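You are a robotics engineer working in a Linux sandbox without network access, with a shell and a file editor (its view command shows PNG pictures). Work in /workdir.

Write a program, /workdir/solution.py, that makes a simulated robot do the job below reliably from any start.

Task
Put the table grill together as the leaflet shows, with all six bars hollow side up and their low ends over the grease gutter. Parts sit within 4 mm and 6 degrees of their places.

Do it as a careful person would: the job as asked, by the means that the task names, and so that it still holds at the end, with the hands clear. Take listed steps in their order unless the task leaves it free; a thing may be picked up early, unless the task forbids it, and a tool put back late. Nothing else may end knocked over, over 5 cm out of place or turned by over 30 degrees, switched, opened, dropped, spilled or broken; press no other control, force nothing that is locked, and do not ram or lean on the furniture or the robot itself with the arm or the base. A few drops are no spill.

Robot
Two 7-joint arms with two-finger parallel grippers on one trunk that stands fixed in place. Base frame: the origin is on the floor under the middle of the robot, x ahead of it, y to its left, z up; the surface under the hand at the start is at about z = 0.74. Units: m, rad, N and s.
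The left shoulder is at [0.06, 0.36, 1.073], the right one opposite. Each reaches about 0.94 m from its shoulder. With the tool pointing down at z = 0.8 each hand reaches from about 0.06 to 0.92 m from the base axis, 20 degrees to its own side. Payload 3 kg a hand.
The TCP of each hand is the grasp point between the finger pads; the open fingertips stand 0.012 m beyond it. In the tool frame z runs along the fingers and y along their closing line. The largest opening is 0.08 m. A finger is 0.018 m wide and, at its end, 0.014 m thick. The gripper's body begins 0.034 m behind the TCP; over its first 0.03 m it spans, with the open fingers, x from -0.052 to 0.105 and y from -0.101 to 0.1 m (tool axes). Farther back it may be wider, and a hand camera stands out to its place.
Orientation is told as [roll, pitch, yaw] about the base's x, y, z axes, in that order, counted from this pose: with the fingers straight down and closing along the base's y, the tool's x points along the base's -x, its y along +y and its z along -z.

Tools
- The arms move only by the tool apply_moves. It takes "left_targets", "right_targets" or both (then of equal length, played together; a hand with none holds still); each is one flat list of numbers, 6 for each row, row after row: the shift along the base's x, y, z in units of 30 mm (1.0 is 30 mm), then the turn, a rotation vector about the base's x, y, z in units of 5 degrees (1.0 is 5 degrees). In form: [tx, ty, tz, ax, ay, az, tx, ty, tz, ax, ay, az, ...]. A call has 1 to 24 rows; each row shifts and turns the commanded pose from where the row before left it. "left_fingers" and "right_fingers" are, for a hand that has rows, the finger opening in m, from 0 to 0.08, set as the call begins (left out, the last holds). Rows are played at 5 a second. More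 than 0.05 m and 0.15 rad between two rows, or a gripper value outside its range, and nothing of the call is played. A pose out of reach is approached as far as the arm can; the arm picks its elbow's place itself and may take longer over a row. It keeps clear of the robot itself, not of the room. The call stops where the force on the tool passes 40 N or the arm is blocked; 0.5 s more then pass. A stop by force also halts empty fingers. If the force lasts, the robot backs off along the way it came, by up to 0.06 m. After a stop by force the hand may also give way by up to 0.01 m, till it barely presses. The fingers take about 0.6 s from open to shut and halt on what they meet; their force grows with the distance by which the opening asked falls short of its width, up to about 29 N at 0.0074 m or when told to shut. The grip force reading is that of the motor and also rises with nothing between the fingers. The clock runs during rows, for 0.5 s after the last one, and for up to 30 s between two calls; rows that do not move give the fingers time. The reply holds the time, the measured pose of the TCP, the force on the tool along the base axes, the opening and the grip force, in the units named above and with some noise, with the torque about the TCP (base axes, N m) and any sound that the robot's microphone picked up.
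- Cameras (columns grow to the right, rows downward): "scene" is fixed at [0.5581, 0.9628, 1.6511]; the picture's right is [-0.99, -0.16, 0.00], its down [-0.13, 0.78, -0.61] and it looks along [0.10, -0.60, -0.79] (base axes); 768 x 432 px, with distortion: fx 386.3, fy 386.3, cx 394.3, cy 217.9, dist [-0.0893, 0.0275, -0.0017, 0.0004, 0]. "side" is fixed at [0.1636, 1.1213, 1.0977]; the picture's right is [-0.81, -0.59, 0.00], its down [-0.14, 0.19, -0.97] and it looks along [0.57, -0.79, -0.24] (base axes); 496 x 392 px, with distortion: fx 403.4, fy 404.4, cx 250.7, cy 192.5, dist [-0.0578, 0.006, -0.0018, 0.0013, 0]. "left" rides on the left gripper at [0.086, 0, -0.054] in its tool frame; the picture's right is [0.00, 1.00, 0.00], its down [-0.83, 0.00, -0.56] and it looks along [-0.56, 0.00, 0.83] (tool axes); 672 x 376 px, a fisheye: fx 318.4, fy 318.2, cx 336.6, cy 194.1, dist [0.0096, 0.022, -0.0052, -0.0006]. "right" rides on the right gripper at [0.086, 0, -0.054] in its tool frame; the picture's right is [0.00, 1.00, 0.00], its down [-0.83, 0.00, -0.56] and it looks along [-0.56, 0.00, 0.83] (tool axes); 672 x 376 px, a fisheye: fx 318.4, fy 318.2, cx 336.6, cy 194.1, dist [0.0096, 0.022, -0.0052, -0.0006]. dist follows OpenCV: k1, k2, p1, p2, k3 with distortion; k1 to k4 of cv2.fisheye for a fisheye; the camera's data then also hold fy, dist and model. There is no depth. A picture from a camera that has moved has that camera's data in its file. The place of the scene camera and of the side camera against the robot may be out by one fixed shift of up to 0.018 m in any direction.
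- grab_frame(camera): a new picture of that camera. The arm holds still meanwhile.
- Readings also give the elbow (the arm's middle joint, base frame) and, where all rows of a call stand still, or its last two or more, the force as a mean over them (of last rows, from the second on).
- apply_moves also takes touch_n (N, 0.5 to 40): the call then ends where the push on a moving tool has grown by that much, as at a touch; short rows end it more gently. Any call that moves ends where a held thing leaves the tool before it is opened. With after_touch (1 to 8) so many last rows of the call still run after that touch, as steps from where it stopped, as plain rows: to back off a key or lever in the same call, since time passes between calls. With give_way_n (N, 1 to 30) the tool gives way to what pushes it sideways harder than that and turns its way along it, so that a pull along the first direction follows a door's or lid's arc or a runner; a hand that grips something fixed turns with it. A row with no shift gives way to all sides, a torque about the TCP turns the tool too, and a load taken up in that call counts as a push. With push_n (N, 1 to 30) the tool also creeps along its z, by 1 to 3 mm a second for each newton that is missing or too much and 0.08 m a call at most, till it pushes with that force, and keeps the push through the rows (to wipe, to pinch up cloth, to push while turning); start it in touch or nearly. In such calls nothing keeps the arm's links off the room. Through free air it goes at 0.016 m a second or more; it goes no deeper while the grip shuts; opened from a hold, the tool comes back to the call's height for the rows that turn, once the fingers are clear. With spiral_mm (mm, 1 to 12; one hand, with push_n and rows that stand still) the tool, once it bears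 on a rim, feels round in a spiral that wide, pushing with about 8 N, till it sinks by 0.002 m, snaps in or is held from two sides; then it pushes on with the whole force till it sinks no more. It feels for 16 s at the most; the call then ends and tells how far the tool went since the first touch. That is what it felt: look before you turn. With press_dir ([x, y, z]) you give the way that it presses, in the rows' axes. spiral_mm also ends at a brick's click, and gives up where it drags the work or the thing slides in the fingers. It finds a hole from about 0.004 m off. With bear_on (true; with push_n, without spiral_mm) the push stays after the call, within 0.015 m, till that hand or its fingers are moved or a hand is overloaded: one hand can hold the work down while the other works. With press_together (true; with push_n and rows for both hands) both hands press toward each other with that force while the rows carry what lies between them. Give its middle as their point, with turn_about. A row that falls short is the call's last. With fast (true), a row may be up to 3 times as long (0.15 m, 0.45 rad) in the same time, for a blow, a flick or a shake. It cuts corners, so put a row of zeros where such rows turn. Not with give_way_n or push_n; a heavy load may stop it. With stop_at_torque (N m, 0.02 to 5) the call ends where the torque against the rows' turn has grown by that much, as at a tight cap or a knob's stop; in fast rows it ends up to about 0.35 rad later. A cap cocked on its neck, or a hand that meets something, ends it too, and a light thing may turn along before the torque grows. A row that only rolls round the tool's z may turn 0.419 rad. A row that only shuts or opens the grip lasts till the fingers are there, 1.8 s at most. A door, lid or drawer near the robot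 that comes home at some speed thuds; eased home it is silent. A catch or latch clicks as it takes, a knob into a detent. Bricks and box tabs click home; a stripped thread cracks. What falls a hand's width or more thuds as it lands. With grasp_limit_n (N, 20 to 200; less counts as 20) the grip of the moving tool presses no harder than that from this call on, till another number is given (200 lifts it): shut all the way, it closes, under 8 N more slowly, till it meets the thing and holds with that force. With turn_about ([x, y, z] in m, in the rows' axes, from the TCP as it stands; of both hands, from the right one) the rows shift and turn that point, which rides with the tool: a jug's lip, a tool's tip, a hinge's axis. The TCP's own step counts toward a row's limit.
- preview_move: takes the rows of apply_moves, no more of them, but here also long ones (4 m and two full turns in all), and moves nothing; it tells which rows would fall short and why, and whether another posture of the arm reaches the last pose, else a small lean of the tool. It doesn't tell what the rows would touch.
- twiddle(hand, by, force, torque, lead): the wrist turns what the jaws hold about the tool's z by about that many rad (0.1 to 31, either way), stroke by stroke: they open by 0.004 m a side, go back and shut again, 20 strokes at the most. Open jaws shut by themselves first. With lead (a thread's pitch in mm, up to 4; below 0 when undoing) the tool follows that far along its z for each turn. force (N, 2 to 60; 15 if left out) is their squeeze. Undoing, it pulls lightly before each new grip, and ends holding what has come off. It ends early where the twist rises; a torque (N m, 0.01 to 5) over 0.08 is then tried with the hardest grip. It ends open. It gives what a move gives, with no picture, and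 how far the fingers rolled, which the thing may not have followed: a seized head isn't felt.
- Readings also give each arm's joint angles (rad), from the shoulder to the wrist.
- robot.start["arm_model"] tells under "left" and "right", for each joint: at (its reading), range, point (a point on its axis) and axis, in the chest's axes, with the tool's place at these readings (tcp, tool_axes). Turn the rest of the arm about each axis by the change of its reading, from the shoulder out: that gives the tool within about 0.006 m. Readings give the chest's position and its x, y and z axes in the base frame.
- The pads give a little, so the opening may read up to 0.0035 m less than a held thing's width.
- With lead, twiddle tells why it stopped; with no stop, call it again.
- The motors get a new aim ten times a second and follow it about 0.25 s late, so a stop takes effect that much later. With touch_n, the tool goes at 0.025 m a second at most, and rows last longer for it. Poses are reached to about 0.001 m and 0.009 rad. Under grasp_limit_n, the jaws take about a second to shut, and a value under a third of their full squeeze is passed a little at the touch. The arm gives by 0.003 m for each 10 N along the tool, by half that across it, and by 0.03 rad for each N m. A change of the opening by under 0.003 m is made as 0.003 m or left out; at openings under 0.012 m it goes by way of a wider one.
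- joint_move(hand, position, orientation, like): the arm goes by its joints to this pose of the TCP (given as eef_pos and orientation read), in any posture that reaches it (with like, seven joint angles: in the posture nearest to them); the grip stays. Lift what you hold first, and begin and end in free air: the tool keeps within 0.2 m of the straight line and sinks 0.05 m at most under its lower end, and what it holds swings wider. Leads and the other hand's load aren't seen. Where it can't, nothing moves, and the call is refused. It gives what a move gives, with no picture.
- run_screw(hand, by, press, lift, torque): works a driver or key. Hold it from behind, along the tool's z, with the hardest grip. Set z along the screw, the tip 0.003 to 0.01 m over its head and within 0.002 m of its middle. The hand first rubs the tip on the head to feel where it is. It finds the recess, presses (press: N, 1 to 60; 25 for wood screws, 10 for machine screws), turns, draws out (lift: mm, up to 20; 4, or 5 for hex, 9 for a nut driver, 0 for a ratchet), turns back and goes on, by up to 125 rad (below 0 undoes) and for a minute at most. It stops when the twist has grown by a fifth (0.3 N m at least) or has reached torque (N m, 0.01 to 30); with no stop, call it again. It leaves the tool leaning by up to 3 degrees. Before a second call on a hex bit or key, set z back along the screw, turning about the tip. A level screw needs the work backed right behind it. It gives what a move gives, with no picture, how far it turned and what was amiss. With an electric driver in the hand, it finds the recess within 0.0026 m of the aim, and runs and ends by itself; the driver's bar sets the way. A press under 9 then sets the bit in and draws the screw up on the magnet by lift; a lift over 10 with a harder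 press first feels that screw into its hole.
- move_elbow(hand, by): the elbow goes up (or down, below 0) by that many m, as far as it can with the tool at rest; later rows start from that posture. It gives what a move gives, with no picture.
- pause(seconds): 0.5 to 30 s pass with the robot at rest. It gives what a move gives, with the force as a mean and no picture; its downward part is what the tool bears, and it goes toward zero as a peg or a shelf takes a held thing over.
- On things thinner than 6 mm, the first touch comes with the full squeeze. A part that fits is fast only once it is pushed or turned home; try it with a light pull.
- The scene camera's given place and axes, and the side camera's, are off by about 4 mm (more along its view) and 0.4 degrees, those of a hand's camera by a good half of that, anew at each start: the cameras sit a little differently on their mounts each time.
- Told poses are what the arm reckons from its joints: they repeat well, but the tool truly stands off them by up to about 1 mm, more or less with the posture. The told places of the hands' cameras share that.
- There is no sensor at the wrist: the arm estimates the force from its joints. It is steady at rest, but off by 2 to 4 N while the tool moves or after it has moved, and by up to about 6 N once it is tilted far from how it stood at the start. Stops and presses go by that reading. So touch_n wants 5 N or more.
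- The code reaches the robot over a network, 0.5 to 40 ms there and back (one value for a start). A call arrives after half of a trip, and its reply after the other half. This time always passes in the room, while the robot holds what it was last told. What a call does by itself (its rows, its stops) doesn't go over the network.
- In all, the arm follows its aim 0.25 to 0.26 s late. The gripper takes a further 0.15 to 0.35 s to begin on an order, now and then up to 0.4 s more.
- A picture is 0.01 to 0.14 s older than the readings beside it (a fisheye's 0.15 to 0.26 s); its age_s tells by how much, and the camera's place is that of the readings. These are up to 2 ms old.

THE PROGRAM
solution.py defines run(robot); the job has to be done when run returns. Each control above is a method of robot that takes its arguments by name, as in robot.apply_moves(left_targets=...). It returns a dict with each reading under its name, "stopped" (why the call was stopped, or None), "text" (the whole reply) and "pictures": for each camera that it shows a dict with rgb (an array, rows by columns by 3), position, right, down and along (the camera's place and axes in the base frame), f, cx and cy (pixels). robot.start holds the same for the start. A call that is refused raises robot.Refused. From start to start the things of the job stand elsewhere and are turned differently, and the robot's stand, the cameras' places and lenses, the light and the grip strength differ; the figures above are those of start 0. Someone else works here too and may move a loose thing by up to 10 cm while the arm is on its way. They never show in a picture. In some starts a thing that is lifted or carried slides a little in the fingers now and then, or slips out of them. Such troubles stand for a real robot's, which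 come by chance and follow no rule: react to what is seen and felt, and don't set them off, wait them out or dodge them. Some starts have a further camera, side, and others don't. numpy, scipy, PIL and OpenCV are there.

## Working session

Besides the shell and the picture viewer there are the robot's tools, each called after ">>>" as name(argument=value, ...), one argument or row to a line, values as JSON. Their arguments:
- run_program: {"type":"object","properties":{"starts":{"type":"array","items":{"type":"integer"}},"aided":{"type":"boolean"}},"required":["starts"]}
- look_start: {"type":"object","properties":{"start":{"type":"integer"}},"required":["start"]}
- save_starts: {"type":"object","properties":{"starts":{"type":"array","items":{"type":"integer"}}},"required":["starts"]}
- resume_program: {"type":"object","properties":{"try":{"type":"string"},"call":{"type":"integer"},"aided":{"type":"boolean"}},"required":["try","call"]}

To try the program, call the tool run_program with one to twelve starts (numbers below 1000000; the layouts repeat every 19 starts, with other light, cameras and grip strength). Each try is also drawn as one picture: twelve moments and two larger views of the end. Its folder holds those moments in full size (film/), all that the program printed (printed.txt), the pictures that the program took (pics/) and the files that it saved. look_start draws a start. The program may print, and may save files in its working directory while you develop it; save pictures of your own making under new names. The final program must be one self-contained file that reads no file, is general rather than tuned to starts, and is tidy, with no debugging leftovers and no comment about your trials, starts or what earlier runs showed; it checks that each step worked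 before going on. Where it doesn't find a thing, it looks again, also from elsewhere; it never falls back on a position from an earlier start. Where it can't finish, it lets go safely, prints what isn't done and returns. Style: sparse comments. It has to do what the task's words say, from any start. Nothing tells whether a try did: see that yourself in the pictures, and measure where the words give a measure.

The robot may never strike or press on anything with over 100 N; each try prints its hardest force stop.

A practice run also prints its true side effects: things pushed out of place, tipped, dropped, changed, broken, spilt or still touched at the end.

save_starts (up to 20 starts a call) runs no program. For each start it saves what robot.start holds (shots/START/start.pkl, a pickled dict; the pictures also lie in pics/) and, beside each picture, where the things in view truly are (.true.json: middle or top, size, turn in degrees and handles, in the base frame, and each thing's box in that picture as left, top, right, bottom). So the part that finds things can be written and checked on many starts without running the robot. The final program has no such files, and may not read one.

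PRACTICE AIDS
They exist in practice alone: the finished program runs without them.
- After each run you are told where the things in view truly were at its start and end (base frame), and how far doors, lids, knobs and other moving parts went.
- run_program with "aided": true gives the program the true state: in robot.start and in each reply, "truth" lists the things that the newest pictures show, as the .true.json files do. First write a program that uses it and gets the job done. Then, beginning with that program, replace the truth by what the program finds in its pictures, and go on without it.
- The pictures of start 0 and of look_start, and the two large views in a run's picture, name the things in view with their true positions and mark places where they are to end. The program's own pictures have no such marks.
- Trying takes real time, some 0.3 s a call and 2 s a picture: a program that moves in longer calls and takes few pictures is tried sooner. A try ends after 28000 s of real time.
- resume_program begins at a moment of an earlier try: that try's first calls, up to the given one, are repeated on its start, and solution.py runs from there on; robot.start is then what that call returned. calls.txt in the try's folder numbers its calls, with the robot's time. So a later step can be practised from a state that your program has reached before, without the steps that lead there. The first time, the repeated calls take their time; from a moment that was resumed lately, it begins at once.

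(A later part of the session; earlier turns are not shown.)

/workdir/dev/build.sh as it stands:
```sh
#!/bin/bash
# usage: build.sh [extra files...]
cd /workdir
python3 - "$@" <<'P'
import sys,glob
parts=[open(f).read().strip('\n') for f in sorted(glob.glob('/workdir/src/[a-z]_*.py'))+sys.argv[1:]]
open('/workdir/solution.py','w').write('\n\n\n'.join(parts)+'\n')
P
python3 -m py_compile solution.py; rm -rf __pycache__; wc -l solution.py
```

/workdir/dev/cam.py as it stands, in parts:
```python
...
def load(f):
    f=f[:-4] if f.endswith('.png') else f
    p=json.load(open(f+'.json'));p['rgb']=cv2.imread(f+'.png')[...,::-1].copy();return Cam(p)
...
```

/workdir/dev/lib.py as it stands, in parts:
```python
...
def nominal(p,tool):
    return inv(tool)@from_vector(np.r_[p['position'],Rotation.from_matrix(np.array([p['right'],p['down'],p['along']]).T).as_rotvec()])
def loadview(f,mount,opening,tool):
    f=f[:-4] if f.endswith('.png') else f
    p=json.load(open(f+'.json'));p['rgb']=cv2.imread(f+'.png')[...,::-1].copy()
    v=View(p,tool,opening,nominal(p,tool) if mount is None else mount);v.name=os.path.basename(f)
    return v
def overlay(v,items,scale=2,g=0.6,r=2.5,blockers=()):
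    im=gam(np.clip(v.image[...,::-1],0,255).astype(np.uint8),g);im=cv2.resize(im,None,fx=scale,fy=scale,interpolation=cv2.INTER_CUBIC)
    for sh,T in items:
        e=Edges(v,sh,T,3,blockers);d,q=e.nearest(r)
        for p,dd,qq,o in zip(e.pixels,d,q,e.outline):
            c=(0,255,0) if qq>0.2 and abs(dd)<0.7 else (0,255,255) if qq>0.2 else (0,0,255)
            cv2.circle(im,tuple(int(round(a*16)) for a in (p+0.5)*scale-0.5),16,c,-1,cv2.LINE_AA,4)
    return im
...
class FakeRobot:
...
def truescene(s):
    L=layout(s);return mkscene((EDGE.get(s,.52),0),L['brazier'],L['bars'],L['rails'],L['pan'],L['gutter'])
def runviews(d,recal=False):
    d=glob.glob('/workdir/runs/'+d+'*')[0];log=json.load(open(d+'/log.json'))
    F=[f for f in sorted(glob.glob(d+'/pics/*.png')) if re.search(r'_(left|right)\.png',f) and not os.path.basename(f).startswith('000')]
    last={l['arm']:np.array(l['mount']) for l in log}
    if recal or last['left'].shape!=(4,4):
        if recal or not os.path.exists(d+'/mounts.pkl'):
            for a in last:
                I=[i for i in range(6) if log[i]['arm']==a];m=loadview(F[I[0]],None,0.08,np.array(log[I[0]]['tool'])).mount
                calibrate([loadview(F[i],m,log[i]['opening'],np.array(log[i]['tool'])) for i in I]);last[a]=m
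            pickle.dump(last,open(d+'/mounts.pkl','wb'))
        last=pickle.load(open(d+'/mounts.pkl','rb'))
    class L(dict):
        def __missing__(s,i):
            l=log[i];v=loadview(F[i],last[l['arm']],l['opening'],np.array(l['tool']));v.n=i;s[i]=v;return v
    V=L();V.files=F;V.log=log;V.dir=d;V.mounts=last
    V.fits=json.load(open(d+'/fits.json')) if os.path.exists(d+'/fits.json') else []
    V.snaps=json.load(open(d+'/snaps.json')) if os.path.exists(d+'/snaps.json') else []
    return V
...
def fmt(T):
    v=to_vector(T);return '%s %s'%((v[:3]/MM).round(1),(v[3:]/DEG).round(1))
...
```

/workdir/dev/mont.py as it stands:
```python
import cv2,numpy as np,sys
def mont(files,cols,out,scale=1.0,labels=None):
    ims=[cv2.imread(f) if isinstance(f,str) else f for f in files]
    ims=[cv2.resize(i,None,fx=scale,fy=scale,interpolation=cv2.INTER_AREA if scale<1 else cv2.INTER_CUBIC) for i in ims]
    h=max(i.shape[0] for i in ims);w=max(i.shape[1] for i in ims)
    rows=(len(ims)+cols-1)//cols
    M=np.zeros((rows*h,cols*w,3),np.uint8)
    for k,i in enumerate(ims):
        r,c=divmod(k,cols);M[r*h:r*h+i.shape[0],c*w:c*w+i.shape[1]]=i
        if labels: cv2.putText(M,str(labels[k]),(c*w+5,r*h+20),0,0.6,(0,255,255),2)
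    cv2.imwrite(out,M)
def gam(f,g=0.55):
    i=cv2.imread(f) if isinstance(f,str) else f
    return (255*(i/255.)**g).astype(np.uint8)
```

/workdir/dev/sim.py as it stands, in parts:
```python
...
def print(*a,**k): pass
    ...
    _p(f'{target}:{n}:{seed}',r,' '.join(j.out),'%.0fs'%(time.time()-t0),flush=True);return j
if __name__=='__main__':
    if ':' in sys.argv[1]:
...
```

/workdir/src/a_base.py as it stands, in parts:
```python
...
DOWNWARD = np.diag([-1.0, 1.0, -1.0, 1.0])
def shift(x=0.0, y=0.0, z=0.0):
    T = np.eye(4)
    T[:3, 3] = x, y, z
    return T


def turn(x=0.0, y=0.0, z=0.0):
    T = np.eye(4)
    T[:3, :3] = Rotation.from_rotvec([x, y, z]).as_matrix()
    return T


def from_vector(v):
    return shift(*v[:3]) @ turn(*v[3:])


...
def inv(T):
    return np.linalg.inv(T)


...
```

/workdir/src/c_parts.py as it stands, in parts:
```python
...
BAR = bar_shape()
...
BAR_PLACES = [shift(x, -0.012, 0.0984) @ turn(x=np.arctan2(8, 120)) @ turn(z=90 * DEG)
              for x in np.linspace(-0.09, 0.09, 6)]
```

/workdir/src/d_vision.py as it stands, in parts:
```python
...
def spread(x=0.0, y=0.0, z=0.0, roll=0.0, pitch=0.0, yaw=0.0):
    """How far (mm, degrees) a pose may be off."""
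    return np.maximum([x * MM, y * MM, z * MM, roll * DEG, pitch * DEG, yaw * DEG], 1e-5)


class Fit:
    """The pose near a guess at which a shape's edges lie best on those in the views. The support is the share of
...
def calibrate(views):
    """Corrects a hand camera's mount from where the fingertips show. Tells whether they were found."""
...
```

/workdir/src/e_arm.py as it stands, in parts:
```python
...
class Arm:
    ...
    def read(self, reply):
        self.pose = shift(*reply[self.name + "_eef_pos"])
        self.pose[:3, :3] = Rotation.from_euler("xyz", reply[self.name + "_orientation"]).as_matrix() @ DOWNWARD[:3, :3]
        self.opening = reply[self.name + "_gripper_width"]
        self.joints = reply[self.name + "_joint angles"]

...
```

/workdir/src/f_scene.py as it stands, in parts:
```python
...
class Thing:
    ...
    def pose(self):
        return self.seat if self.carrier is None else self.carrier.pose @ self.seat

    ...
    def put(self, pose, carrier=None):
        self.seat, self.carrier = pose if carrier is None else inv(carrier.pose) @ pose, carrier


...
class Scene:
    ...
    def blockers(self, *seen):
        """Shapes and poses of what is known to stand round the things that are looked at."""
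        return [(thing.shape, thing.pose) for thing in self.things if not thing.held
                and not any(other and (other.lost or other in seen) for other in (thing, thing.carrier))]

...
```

View /workdir/dev/m1.png

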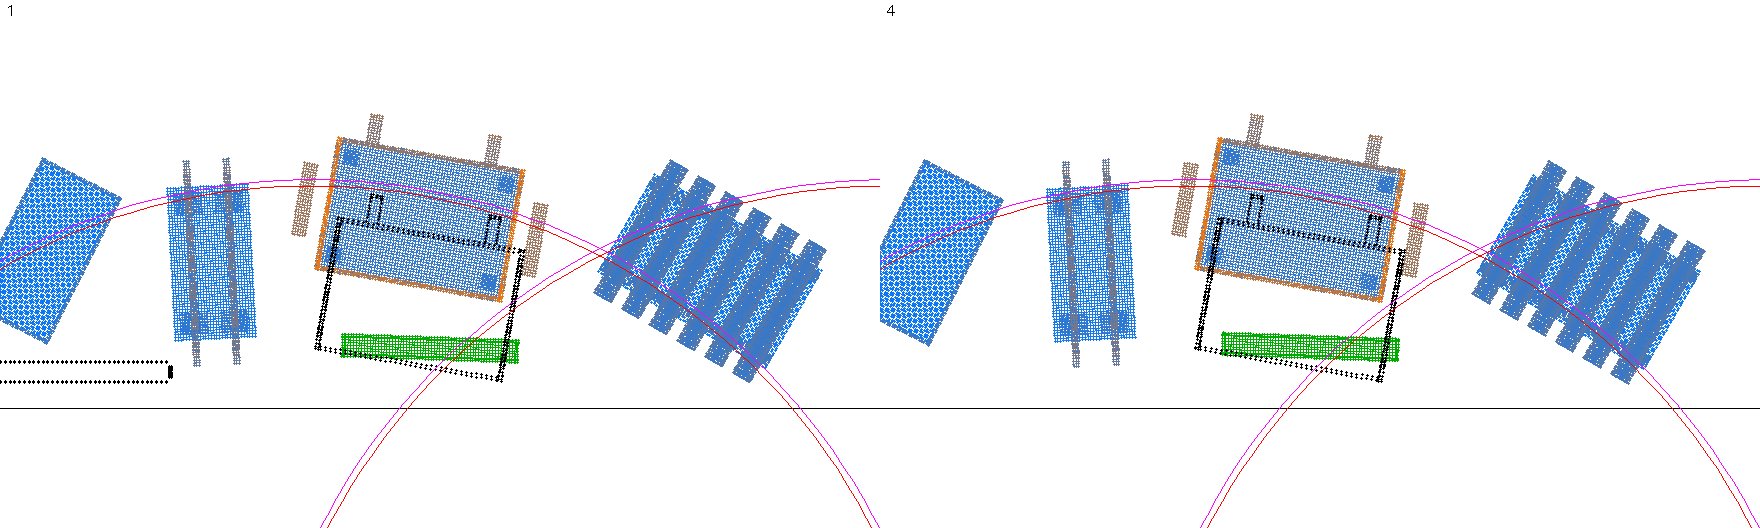

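View /workdir/dev/m2.png

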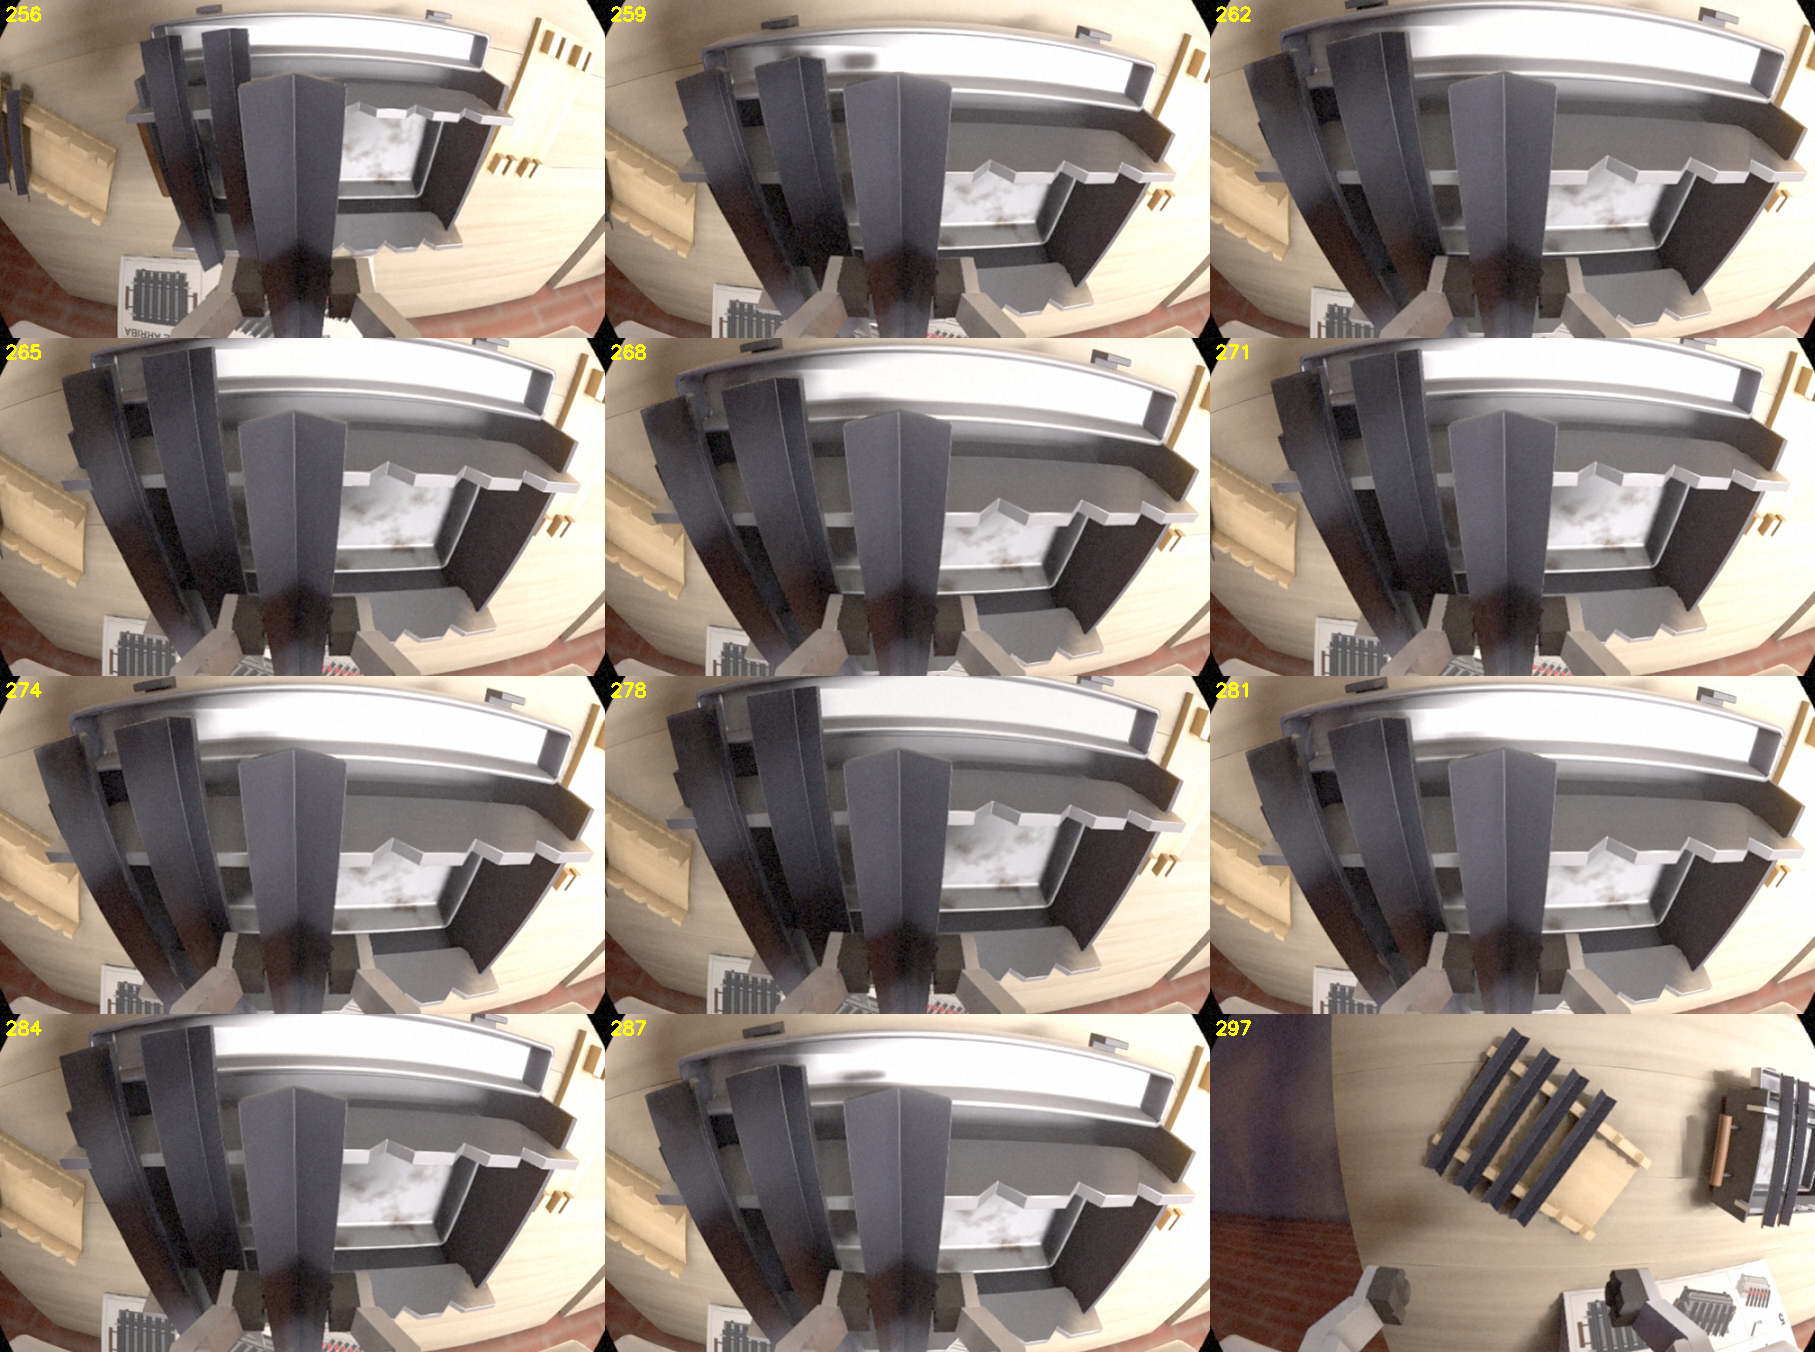

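```bash
cd /workdir; dev/build.sh exp/common.py exp/trace.py
```

```text
1604 solution.py
```

>>> run_program(
  starts=[315,999983],
  aided=true,
)

```text
start 315: the program ran to its end; ended at 479 s after 254 calls; force stops 0; side effects: none; picture: runs/043_start315/film.png
truly, at the start (base frame, m): table brazier middle [0.737, 0.09, 0.789], turned -90.0 degrees; coal pan middle [0.755, 0.532, 0.754], turned 10.0 degrees; grease gutter middle [0.578, 0.156, 0.75], turned -101.0 degrees; notched rail middle [0.723, 0.372, 0.771], turned -5.0 degrees; notched rail middle [0.719, 0.322, 0.771], turned -5.0 degrees; grill bar middle [0.826, -0.196, 0.769], turned -123.0 degrees; grill bar middle [0.804, -0.229, 0.769], turned -123.0 degrees; grill bar middle [0.782, -0.263, 0.769], turned -123.0 degrees; grill bar middle [0.76, -0.296, 0.769], turned -123.0 degrees; grill bar middle [0.738, -0.33, 0.769], turned -123.0 degrees; grill bar middle [0.716, -0.363, 0.769], turned -123.0 degrees; slotted block middle [0.721, 0.347, 0.752], turned -95.0 degrees; notched block middle [0.771, -0.28, 0.754], turned -123.0 degrees
truly, at the end (base frame, m): table brazier middle [0.737, 0.09, 0.789], turned -90.0 degrees; coal pan middle [0.754, 0.09, 0.778], turned -90.0 degrees; grease gutter middle [0.656, 0.088, 0.808], turned -91.0 degrees; notched rail middle [0.814, 0.09, 0.831], turned -90.0 degrees; notched rail middle [0.694, 0.09, 0.823], turned -90.0 degrees; grill bar middle [0.742, 0.0, 0.846], turned -90.0 degrees; grill bar middle [0.741, 0.036, 0.846], turned -90.0 degrees; grill bar middle [0.741, 0.072, 0.846], turned -90.0 degrees; grill bar middle [0.741, 0.108, 0.846], turned -90.0 degrees; grill bar middle [0.742, 0.144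, 0.846], turned -90.0 degrees; grill bar middle [0.741, 0.18, 0.846], turned -90.0 degrees
The grill is put together.
real 377 cpu 47

start 999983: the program ran to its end; ended at 497 s after 258 calls; force stops 0; side effects: none; picture: runs/043_start999983/film.png
truly, at the start (base frame, m): table brazier middle [0.818, 0.103, 0.789], turned -87.0 degrees; coal pan middle [0.717, 0.582, 0.754], turned 70.0 degrees; grease gutter middle [0.569, 0.17, 0.75], turned -92.0 degrees; notched rail middle [0.781, 0.374, 0.771], turned 9.0 degrees; notched rail middle [0.789, 0.325, 0.771], turned 9.0 degrees; grill bar middle [0.62, -0.106, 0.769], turned -78.0 degrees; grill bar middle [0.628, -0.145, 0.769], turned -78.0 degrees; grill bar middle [0.636, -0.185, 0.769], turned -78.0 degrees; grill bar middle [0.644, -0.224, 0.769], turned -78.0 degrees; grill bar middle [0.652, -0.263, 0.769], turned -78.0 degrees; grill bar middle [0.66, -0.302, 0.769], turned -78.0 degrees; notched block middle [0.64, -0.204, 0.754], turned -78.0 degrees; slotted block middle [0.785, 0.349, 0.752], turned -81.0 degrees
truly, at the end (base frame, m): table brazier middle [0.739, 0.086, 0.789], turned -87.0 degrees; coal pan middle [0.757, 0.087, 0.778], turned 93.0 degrees; grease gutter middle [0.658, 0.081, 0.808], turned -87.0 degrees; notched rail middle [0.817, 0.089, 0.831], turned -87.0 degrees; notched rail middle [0.697, 0.084, 0.823], turned -87.0 degrees; grill bar middle [0.741, 0.14, 0.846], turned -87.0 degrees; grill bar middle [0.739, 0.176, 0.846], turned -87.0 degrees; grill bar middle [0.744, 0.068, 0.846], turned -87.0 degrees; grill bar middle [0.748, -0.004, 0.846], turned -87.0 degrees; grill bar middle [0.743, 0.104, 0.846], turned -87.0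 degrees; grill bar middle [0.747, 0.032, 0.846], turned -87.0 degrees
The grill is put together.
real 383 cpu 47
```

```bash
cd /workdir/dev; cat > t53.py <<'P'
from lib import *
def plainviews(d,start,arm):
    d='/workdir/runs/'+d;F=[f for f in sorted(glob.glob(d+f'/pics/*_{arm}.png'))]
    cam=lambda p:from_vector(np.r_[p['position'],Rotation.from_matrix(np.array([p['right'],p['down'],p['along']]).T).as_rotvec()])
    P=[json.load(open(f[:-4]+'.json')) for f in F]
    nom=Arm(FakeRobot(0),arm).mount
    return F,[cam(p)@inv(nom) for p in P],nom
if __name__=='__main__':
    run=sys.argv[1];F,T,nom=plainviews(run,0,'right');N=[int(os.path.basename(f).split('_')[0]) for f in F]
    print(N[:8]);m=nom.copy();k=1 if N[0]==0 else 0
    print(calibrate([loadview(F[k+i],m,o,T[k+i]) for i,o in enumerate((0.08,0.08,0.08,0.03))]),fmt(inv(nom)@m))
    S=truescene(11);B=S.brazier;P=S.parts
    for p,i in zip(P[:6],(0,0,1,0,0,1)): p.seat,p.carrier,p.place=p.kind.places[i],B,i
    print([fmt(B.pose@x) for x in BAR_PLACES])
    for p,i in zip(P[4:6],(5,4)): p.seat,p.place=BAR_PLACES[i],i
    for n in (256,259,262,265,268,271,274,278,281,284,287):
        i=N.index(n);print(n,fmt(inv(B.pose@BAR_PLACES[3])@T[i]@DOWNWARD))
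P
OMP_NUM_THREADS=1 python3 t53.py 042_start315; grep -A32 '^pick' ../runs/043_start315/trace.txt | grep -n '^pick\|^place' | tail -12 | cut -c1-200
```

```text
[0, 2, 14, 17, 19, 27, 38, 126]
True [ 2.9 -2.3 -4. ] [-0.  -0.1 -0.2]
['[743.  180.  838.4] [ 0.  -3.8  0. ]', '[743.  144.  838.4] [ 0.  -3.8  0. ]', '[743.  108.  838.4] [ 0.  -3.8  0. ]', '[743.   72.  838.4] [ 0.  -3.8  0. ]', '[743.   36.  838.4] [ 0.  -3.8  0. ]', '[743.    0.  838.4] [ 0.  -3.8  0. ]']
256 [-20.2   0.7 103.6] [ 0.2 -0.1 -0. ]
259 [-24.2   0.4  44.4] [ 0.2  0.  -0.1]
262 [-13.6   1.2  29.7] [ 0.2  0.  -0.1]
265 [-8.3  1.3 45.9] [ 0.2  0.  -0. ]
268 [-16.    1.9  30.7] [ 0.2  0.  -0.1]
271 [-8.8  1.7 45.8] [ 0.1  0.2 -0.5]
274 [-16.2   2.6  29.9] [ 0.1  0.3 -0. ]
278 [-8.6  1.5 45.7] [ 0.1  0.3 -0.1]
281 [-16.4   0.4  29.8] [ 0.5  0.1 -0.6]
284 [-9.   1.3 45.3] [ 0.5  0.2 -0.1]
287 [-19.2   1.7  30.4] [ 0.1  0.5 -0.1]
123:pick right bar [24.  -0.  19.5] [180.  -0.   0.] berth(brazier 5 [ 90.  -12.   98.4] [  3.   3. -90.]) call 122 t 197 cpu 32 q [-0.3 -0.4 -0.2  2.5 -0.1  1.  -0.4] [ 0.5  0.7  0.1  1.2 -0.1  1.3 -
131:place right bar berth(brazier 5 [ 90.  -12.   98.4] [  3.   3. -90.]) call 131 t 211 cpu 33 q [-0.3 -0.4 -0.2  2.5 -0.1  1.  -0.4] [ 0.3  1.  -0.1  1.1  0.1  1.   0.8]
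152:pick right bar [24.  -0.  19.5] [180.  -0.   0.] berth(brazier 4 [ 54.  -12.   98.4] [  3.   3. -90.]) call 143 t 225 cpu 34 q [-0.3 -0.4 -0.2  2.5 -0.1  1.  -0.4] [0.5 0.8 0.  0.9 0.  1.5 0.5]
160:place right bar berth(brazier 4 [ 54.  -12.   98.4] [  3.   3. -90.]) call 152 t 238 cpu 35 q [-0.3 -0.4 -0.2  2.5 -0.1  1.  -0.4] [ 0.3  0.9 -0.1  1.3  0.1  0.9  0.7]
183:pick right bar [24.  -0.  19.5] [180.  -0.   0.] berth(brazier 3 [ 18.  -12.   98.4] [  3.   3. -90.]) call 164 t 253 cpu 36 q [-0.3 -0.4 -0.2  2.5 -0.1  1.  -0.4] [0.5 0.9 0.  0.8 0.  1.5 0.5]
191:place right bar berth(brazier 3 [ 18.  -12.   98.4] [  3.   3. -90.]) call 173 t 267 cpu 37 q [-0.3 -0.4 -0.2  2.5 -0.1  1.  -0.4] [ 0.3  0.8 -0.1  1.5  0.1  0.8  0.7]
216:pick right bar [26.1 -0.  20.3] [-179.3    0.    15.7] berth(brazier 2 [-18.  -12.   98.4] [  3.   3. -90.]) call 185 t 282 cpu 39 q [-0.3 -0.4 -0.2  2.5 -0.1  1.  -0.4] [0.5 0.9 0.  0.8 0.  1.5 0
224:place right bar berth(brazier 2 [-18.  -12.   98.4] [  3.   3. -90.]) call 194 t 294 cpu 39 q [-0.3 -0.4 -0.2  2.5 -0.1  1.  -0.4] [ 0.3  0.7 -0.2  1.8  0.   0.5  0.8]
250:pick right bar [38.1 -0.  20.3] [-179.3    0.    15.7] berth(brazier 1 [-54.  -12.   98.4] [  3.   3. -90.]) call 206 t 311 cpu 41 q [-0.3 -0.4 -0.2  2.5 -0.1  1.  -0.4] [0.5 0.9 0.1 0.8 0.  1.5 0
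261:place right bar berth(brazier 1 [-54.  -12.   98.4] [  3.   3. -90.]) call 216 t 324 cpu 41 q [-0.3 -0.4 -0.2  2.5 -0.1  1.  -0.4] [ 0.3  0.6 -0.2  1.9  0.   0.5  0.7]
284:pick right bar [40.1 -0.  20.8] [-177.3    0.    31.3] berth(brazier 0 [-90.  -12.   98.4] [  3.   3. -90.]) call 228 t 340 cpu 43 q [-0.3 -0.4 -0.2  2.5 -0.1  1.  -0.4] [ 0.6  0.7  0.   1.2 -0.1 
292:place right bar berth(brazier 0 [-90.  -12.   98.4] [  3.   3. -90.]) call 237 t 352 cpu 44 q [-0.3 -0.4 -0.2  2.5 -0.1  1.  -0.4] [ 0.4  0.6 -0.3  2.1 -0.2  0.2  0.9]
```

```bash
cd /workdir/dev; cat > t54.py <<'P'
from t53 import *
F,T,nom=plainviews('042_start315',0,'right');N=[int(os.path.basename(f).split('_')[0]) for f in F]
m=nom.copy();calibrate([loadview(F[1+i],m,o,T[1+i]) for i,o in enumerate((0.08,0.08,0.08,0.03))])
S=truescene(11);B=S.brazier;P=S.parts
for p,i in zip(P[:6],(0,0,1,0,5,4)): p.seat,p.carrier,p.place=p.kind.places[i],B,i
bar=P[6];grip=shift(0.024,0,0.0195)@turn(x=np.pi)
arm=Arm(FakeRobot(0),'right');bar.carrier,bar.seat=arm,inv(grip);ims=[]
for n in (256,259,262,265,268):
    i=N.index(n);v=loadview(F[i],m,0.0235,T[i]);arm.pose=T[i];blockers=S.blockers();pivot=inv(bar.seat)
    steady = Fit(BAR, bar.pose, [v], spread(1.5, 0.3, 0.7, 1, 0.7, 0.3), blockers, 8, pivot)
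    slid = Fit(BAR, bar.pose, [v], spread(6, 0.4, 4, 3, 6, 0.3), blockers, 32, pivot)
    print(n,*['%s sup %.2f m %.2f |'%(fmt(inv(T[i]@inv(grip))@f.pose),f.support,f.merit) for f in (steady,slid)])
    if n in (259,262,265): ims+=[overlay(v,[(BAR,f.pose)],3,0.6,2.0)[100:750,650:1350] for f in (steady,slid)]
    bar.put((slid if slid.merit>steady.merit+0.2 else steady).pose,arm)
mont(ims[::2]+ims[1::2],3,'m1.png',0.9)
P
OMP_NUM_THREADS=1 python3 t54.py
```

```text
256 [-0.6  0.1 -0.1] [ 0.1 -0.   0. ] sup 0.99 m 1.92 | [-0.6  0.2 -0.4] [ 0.3 -0.1  0. ] sup 0.99 m 1.92 |
259 [ 0.1  0.1 -0.4] [0.1 0.1 0.1] sup 0.88 m 1.62 | [11.4  0.2 -0.6] [0.3 0.  0. ] sup 0.91 m 1.88 |
262 [16.5  0.1 -0.8] [ 0.2 -0.1  0.1] sup 0.89 m 1.85 | [17.7  0.1 -0.7] [ 0.1 -0.   0.1] sup 0.84 m 1.68 |
265 [16.7  0.2 -0.7] [ 0.2 -0.1  0.1] sup 0.64 m 0.80 | [ 9.4  0.2 -0.5] [0.3 0.1 0.1] sup 0.88 m 1.76 |
268 [ 5.   0.1 -0.5] [0.2 0.2 0.1] sup 0.82 m 1.38 | [16.   0.2 -0.6] [0.2 0.1 0.1] sup 0.87 m 1.83 |
```

View /workdir/dev/m1.png

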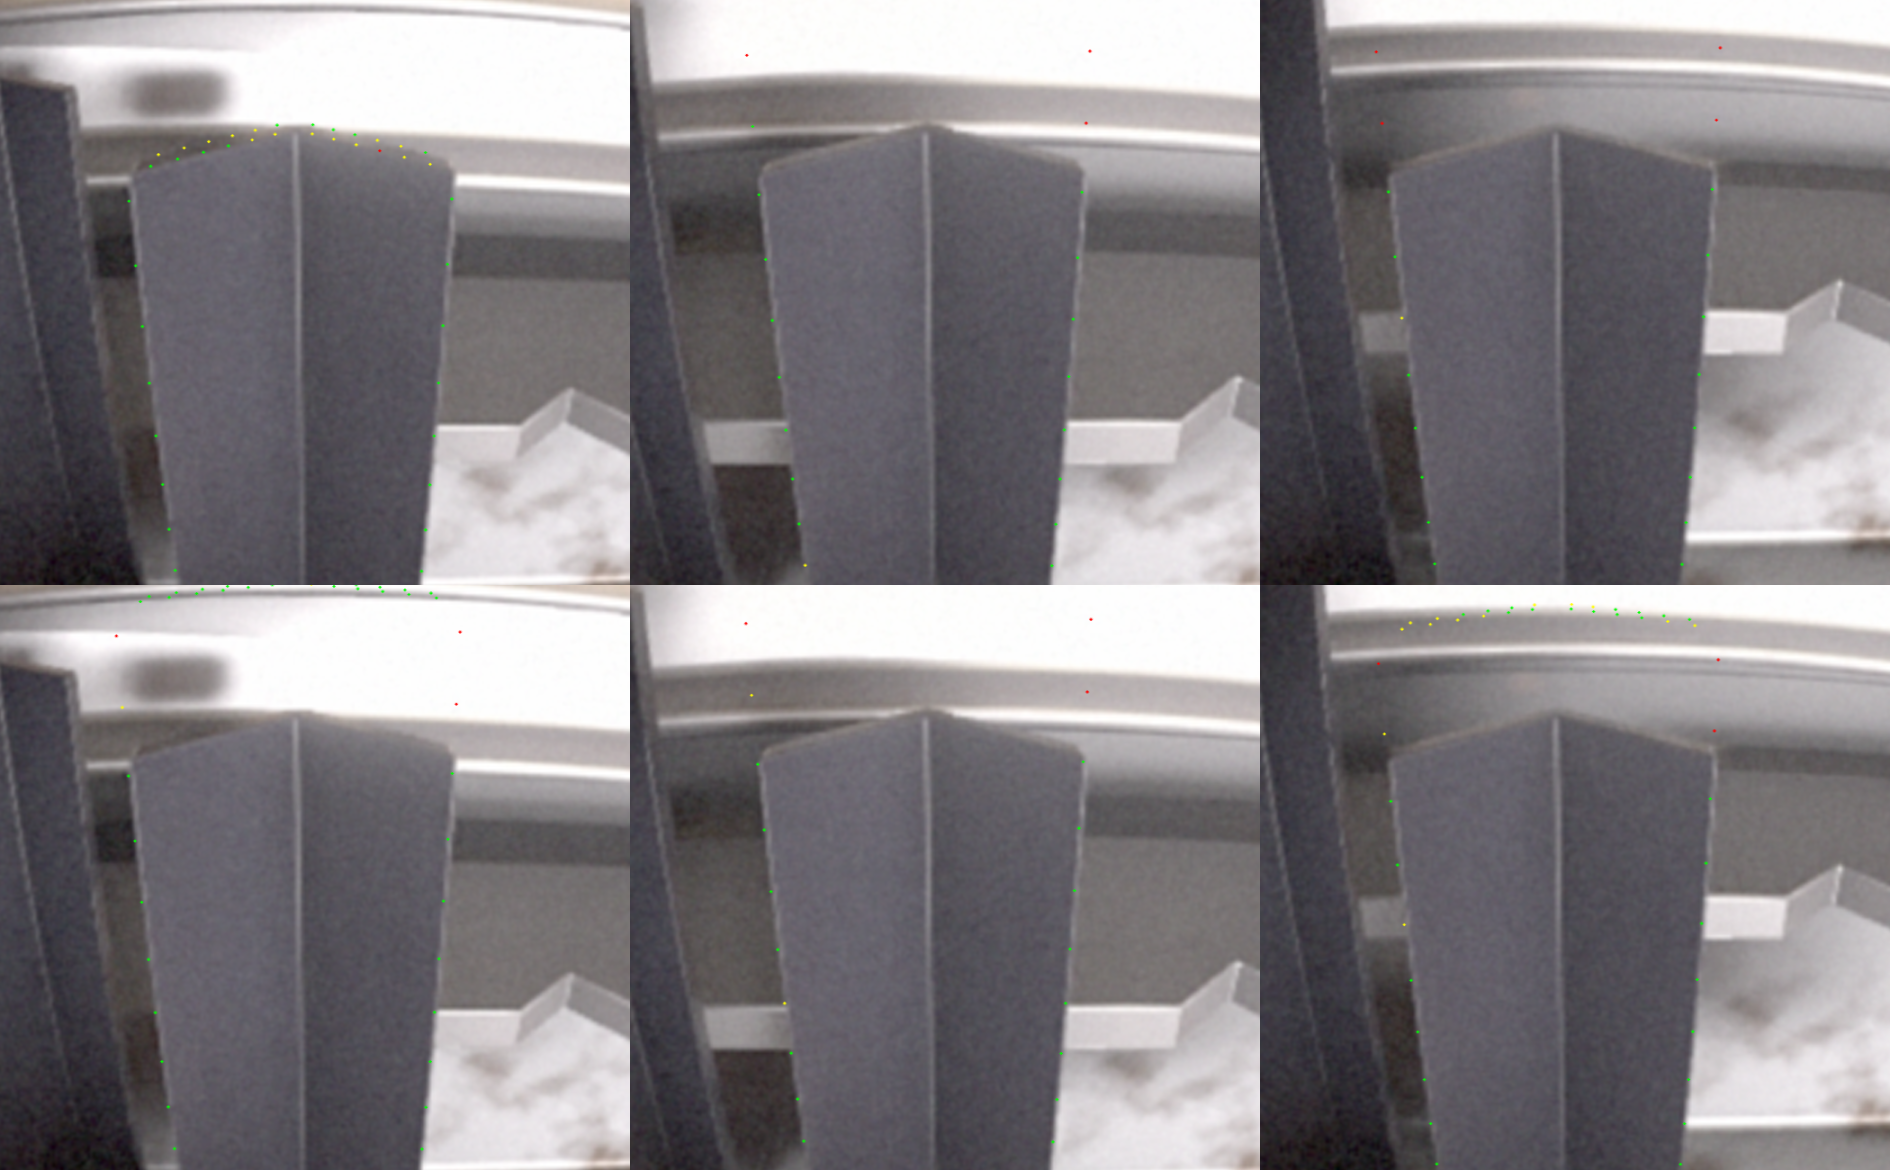

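```bash
cd /workdir/dev; grep -m3 -A3 'truth held' ../runs/043_start315/trace.txt | cut -c1-170; cat > t55.py <<'P'
import glob,re,numpy as np
num=lambda s:np.array(re.findall(r'-?\d+\.?\d*',s),float)
rows=[];n={}
for f in sorted(glob.glob('/workdir/runs/0[234]*/trace.txt')):
    if f[14:17] in ('039','040'): continue
    L=open(f).read().split('\n')
    for i,l in enumerate(L[:-2]):
        m=re.match(r'\s+truth held (\d+) ([a-z ]+) \[.*\] off (\[.*?\])',l)
        if not m: continue
        F=[re.match(r'\s+fit (\w+) v \[(\d+)\] d (\[.*?\]) (\[.*?\]) sup (\S+) n (\d+) m (\S+)',x) for x in L[i+1:i+3]]
        if not all(F) or F[0][1]!=F[1][1]: continue
        off=num(m[3]);a,b=num(F[0][3]),num(F[1][3]);n[m[2]]=n.get(m[2],0)+1
        gain=float(F[1][7])-float(F[0][7]);ea,eb=np.linalg.norm(off-a),np.linalg.norm(off-b)
        if int(F[0][6])>15 and np.linalg.norm(a-b)>2 and (gain>0.1 or eb<ea-2): rows.append((gain,f[14:].split('/')[0],m[1],m[2],off,a,b,ea,eb,F[0][5],F[1][5],F[0][7],F[1][7]))
print(n)
for r in sorted(rows,key=lambda r:r[0]): print('%.2f'%r[0],*r[1:4],'true',r[4],'steady %.1f slid %.1f'%r[7:9],'jump %.0f'%np.linalg.norm(r[6]),*r[9:],'SLID' if r[8]<r[7] else 'false')
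P
python3 t55.py
```

```text
   truth held 15 coal pan [-23.6  53.    8.3] off [0.1 0.5 0.1] tilt 0 h 29
     fit pan v [15] d [-0.1  0.1  0.2] [-0.1  0.2 -0. ] sup 0.97 n 122 m 1.96
     fit pan v [15] d [-0.2  0.3  0.6] [ 0.2  0.3 -0. ] sup 0.97 n 122 m 1.96
     fit brazier+ v [15] d [-0.  -0.5  0.2] [-0. -0. -0.] sup 0.92 n 156 m 1.79
--
   truth held 16 coal pan [-23.8  53.4   8.3] off [-0.  -0.  -0.1] tilt 0 h 30
     fit pan v [16] d [-0.1  0.1  0. ] [ 0.   0.1 -0. ] sup 0.96 n 124 m 1.95
     fit pan v [16] d [-0.1 -0.4 -0.7] [-0.7  0.3 -0.4] sup 0.96 n 126 m 1.95
     fit brazier+ v [16] d [-0.1  0.2  0.2] [-0.   0.  -0.1] sup 0.96 n 74 m 1.93
--
   truth held 17 coal pan [-23.8  53.1   8.4] off [ 0.1  0.2 -0.3] tilt 0 h 28
     fit pan v [17] d [-0.3 -0.1 -0. ] [-0.1 -0.1  0.1] sup 0.99 n 122 m 1.98
     fit pan v [17] d [-0.2 -0.7 -1.2] [-1.3  0.2 -0.4] sup 0.99 n 125 m 1.98
     fit brazier+ v [17] d [ 0.1  0.1 -0.1] [ 0.  -0.   0.2] sup 0.98 n 54 m 1.96
{'gutter': 158, 'coal pan': 102, 'rail': 204, 'bar': 600}
-0.08 041_start171 59 bar true [10.1  0.   0.3] steady 11.6 slid 0.5 jump 10 0.78 0.81 1.61 1.53 SLID
-0.08 033_start146 64 bar true [-1.5  0.4 -3.2] steady 4.0 slid 1.4 jump 3 0.97 0.94 1.92 1.84 SLID
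-0.05 041_start170 69 bar true [-1.6  0.6 -3.1] steady 4.4 slid 2.0 jump 4 0.92 0.95 1.83 1.78 SLID
-0.05 033_start140 46 bar true [-1.3 -1.7 -3.6] steady 4.5 slid 1.6 jump 4 0.82 0.90 1.63 1.58 SLID
-0.04 043_start999983 62 bar true [-0.7 -0.6 -2.4] steady 2.5 slid 0.5 jump 3 0.90 0.90 1.87 1.83 SLID
-0.03 043_start999983 60 bar true [-0.8 -0.8 -2.7] steady 3.4 slid 1.2 jump 2 0.91 0.91 1.84 1.81 SLID
0.00 043_start315 61 bar true [ 1.1  0.1 -2.9] steady 2.8 slid 0.8 jump 3 0.94 0.97 1.88 1.88 SLID
0.03 035_start159 51 bar true [ 0.5 -0.4 -1.7] steady 2.8 slid 0.7 jump 1 0.85 0.86 1.74 1.77 SLID
0.07 033_start141 51 bar true [ 1.2 -0.4 -4.2] steady 5.4 slid 2.3 jump 5 0.79 0.95 1.76 1.83 SLID
0.08 033_start142 70 bar true [ 1.8 -0.8 -3.2] steady 3.6 slid 0.9 jump 3 0.87 0.96 1.81 1.89 SLID
0.10 033_start144 13 coal pan true [ 1.1 -0.1 -8.9] steady 10.2 slid 1.3 jump 8 0.82 0.91 1.74 1.84 SLID
0.11 033_start141 52 bar true [ 3.5 -0.2 -3.8] steady 4.4 slid 1.2 jump 5 0.81 0.96 1.76 1.87 SLID
0.13 035_start157 52 bar true [ 0.7 -0.2  1.1] steady 1.3 slid 10.0 jump 11 0.94 0.92 1.76 1.89 false
0.14 033_start140 64 bar true [ 0.2 -0.8  0.2] steady 1.0 slid 11.1 jump 11 0.94 0.92 1.75 1.89 false
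0.14 033_start142 45 bar true [ 1.9 -0.3 -3.1] steady 3.3 slid 0.6 jump 4 0.88 0.98 1.75 1.89 SLID
0.14 043_start999983 49 bar true [-0.7  1.   0.1] steady 1.0 slid 10.7 jump 11 0.93 0.91 1.74 1.88 false
0.14 043_start999983 43 bar true [-1.3 -0.4 -2.7] steady 2.6 slid 10.9 jump 12 0.92 0.88 1.71 1.85 false
0.15 043_start315 49 bar true [ 0.5  0.  -0.2] steady 0.2 slid 11.2 jump 12 0.91 0.93 1.75 1.90 false
0.16 033_start142 69 bar true [ 2.3 -0.5 -2.5] steady 3.2 slid 5.8 jump 8 0.88 0.95 1.73 1.89 false
0.16 033_start144 34 gutter true [ 0.  -0.6 -1.2] steady 1.9 slid 6.3 jump 5 0.94 0.97 1.79 1.95 false
0.16 035_start156 18 coal pan true [ 0.2 -0.1 -8. ] steady 8.7 slid 2.5 jump 7 0.78 0.90 1.67 1.83 SLID
0.17 033_start140 70 bar true [-0.7 -0.6  0.5] steady 0.9 slid 11.7 jump 12 0.93 0.96 1.76 1.93 false
0.17 033_start143 19 gutter true [-1.8  0.1 -0.6] steady 1.8 slid 11.2 jump 11 0.85 0.83 1.46 1.63 false
0.18 043_start315 34 gutter true [-0.7 -0.3 -0.2] steady 1.0 slid 4.4 jump 4 0.87 0.92 1.72 1.90 false
0.19 033_start141 53 bar true [ 2.5 -0.6 -3.6] steady 4.3 slid 1.3 jump 5 0.78 0.97 1.69 1.88 SLID
0.19 043_start999983 61 bar true [-1.7 -0.3 -3.2] steady 3.1 slid 11.8 jump 14 0.91 0.92 1.70 1.89 false
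0.20 033_start142 13 gutter true [0.3 0.2 0.2] steady 0.5 slid 2.5 jump 3 0.91 0.96 1.63 1.83 false
0.21 041_start171 58 bar true [-0.8  0.5  0.1] steady 0.4 slid 10.7 jump 12 0.92 0.93 1.69 1.90 false
0.25 033_start145 17 coal pan true [-1.2 -0.2 -4.1] steady 6.2 slid 1.3 jump 3 0.80 0.98 1.65 1.90 SLID
0.26 033_start146 70 bar true [-1.6 -0.4 -4.9] steady 6.6 slid 1.0 jump 4 0.80 0.99 1.69 1.95 SLID
0.27 041_start216 47 bar true [ 0.8  0.1 -3.9] steady 4.9 slid 0.6 jump 4 0.78 0.94 1.58 1.85 SLID
0.29 041_start170 70 bar true [-3.  -0.1 -3.1] steady 3.4 slid 0.3 jump 4 0.74 0.91 1.55 1.84 SLID
0.31 043_start315 35 gutter true [-1.1 -0.6 -0.5] steady 1.2 slid 5.7 jump 5 0.84 0.93 1.60 1.91 false
0.44 033_start139 15 gutter true [ 0.6 -0.1 -0.3] steady 0.7 slid 1.6 jump 2 0.89 1.00 1.54 1.98 false
0.52 035_start149 14 gutter true [-0.6 -0.1 -0.3] steady 0.9 slid 4.4 jump 4 0.83 0.94 1.35 1.87 false
```

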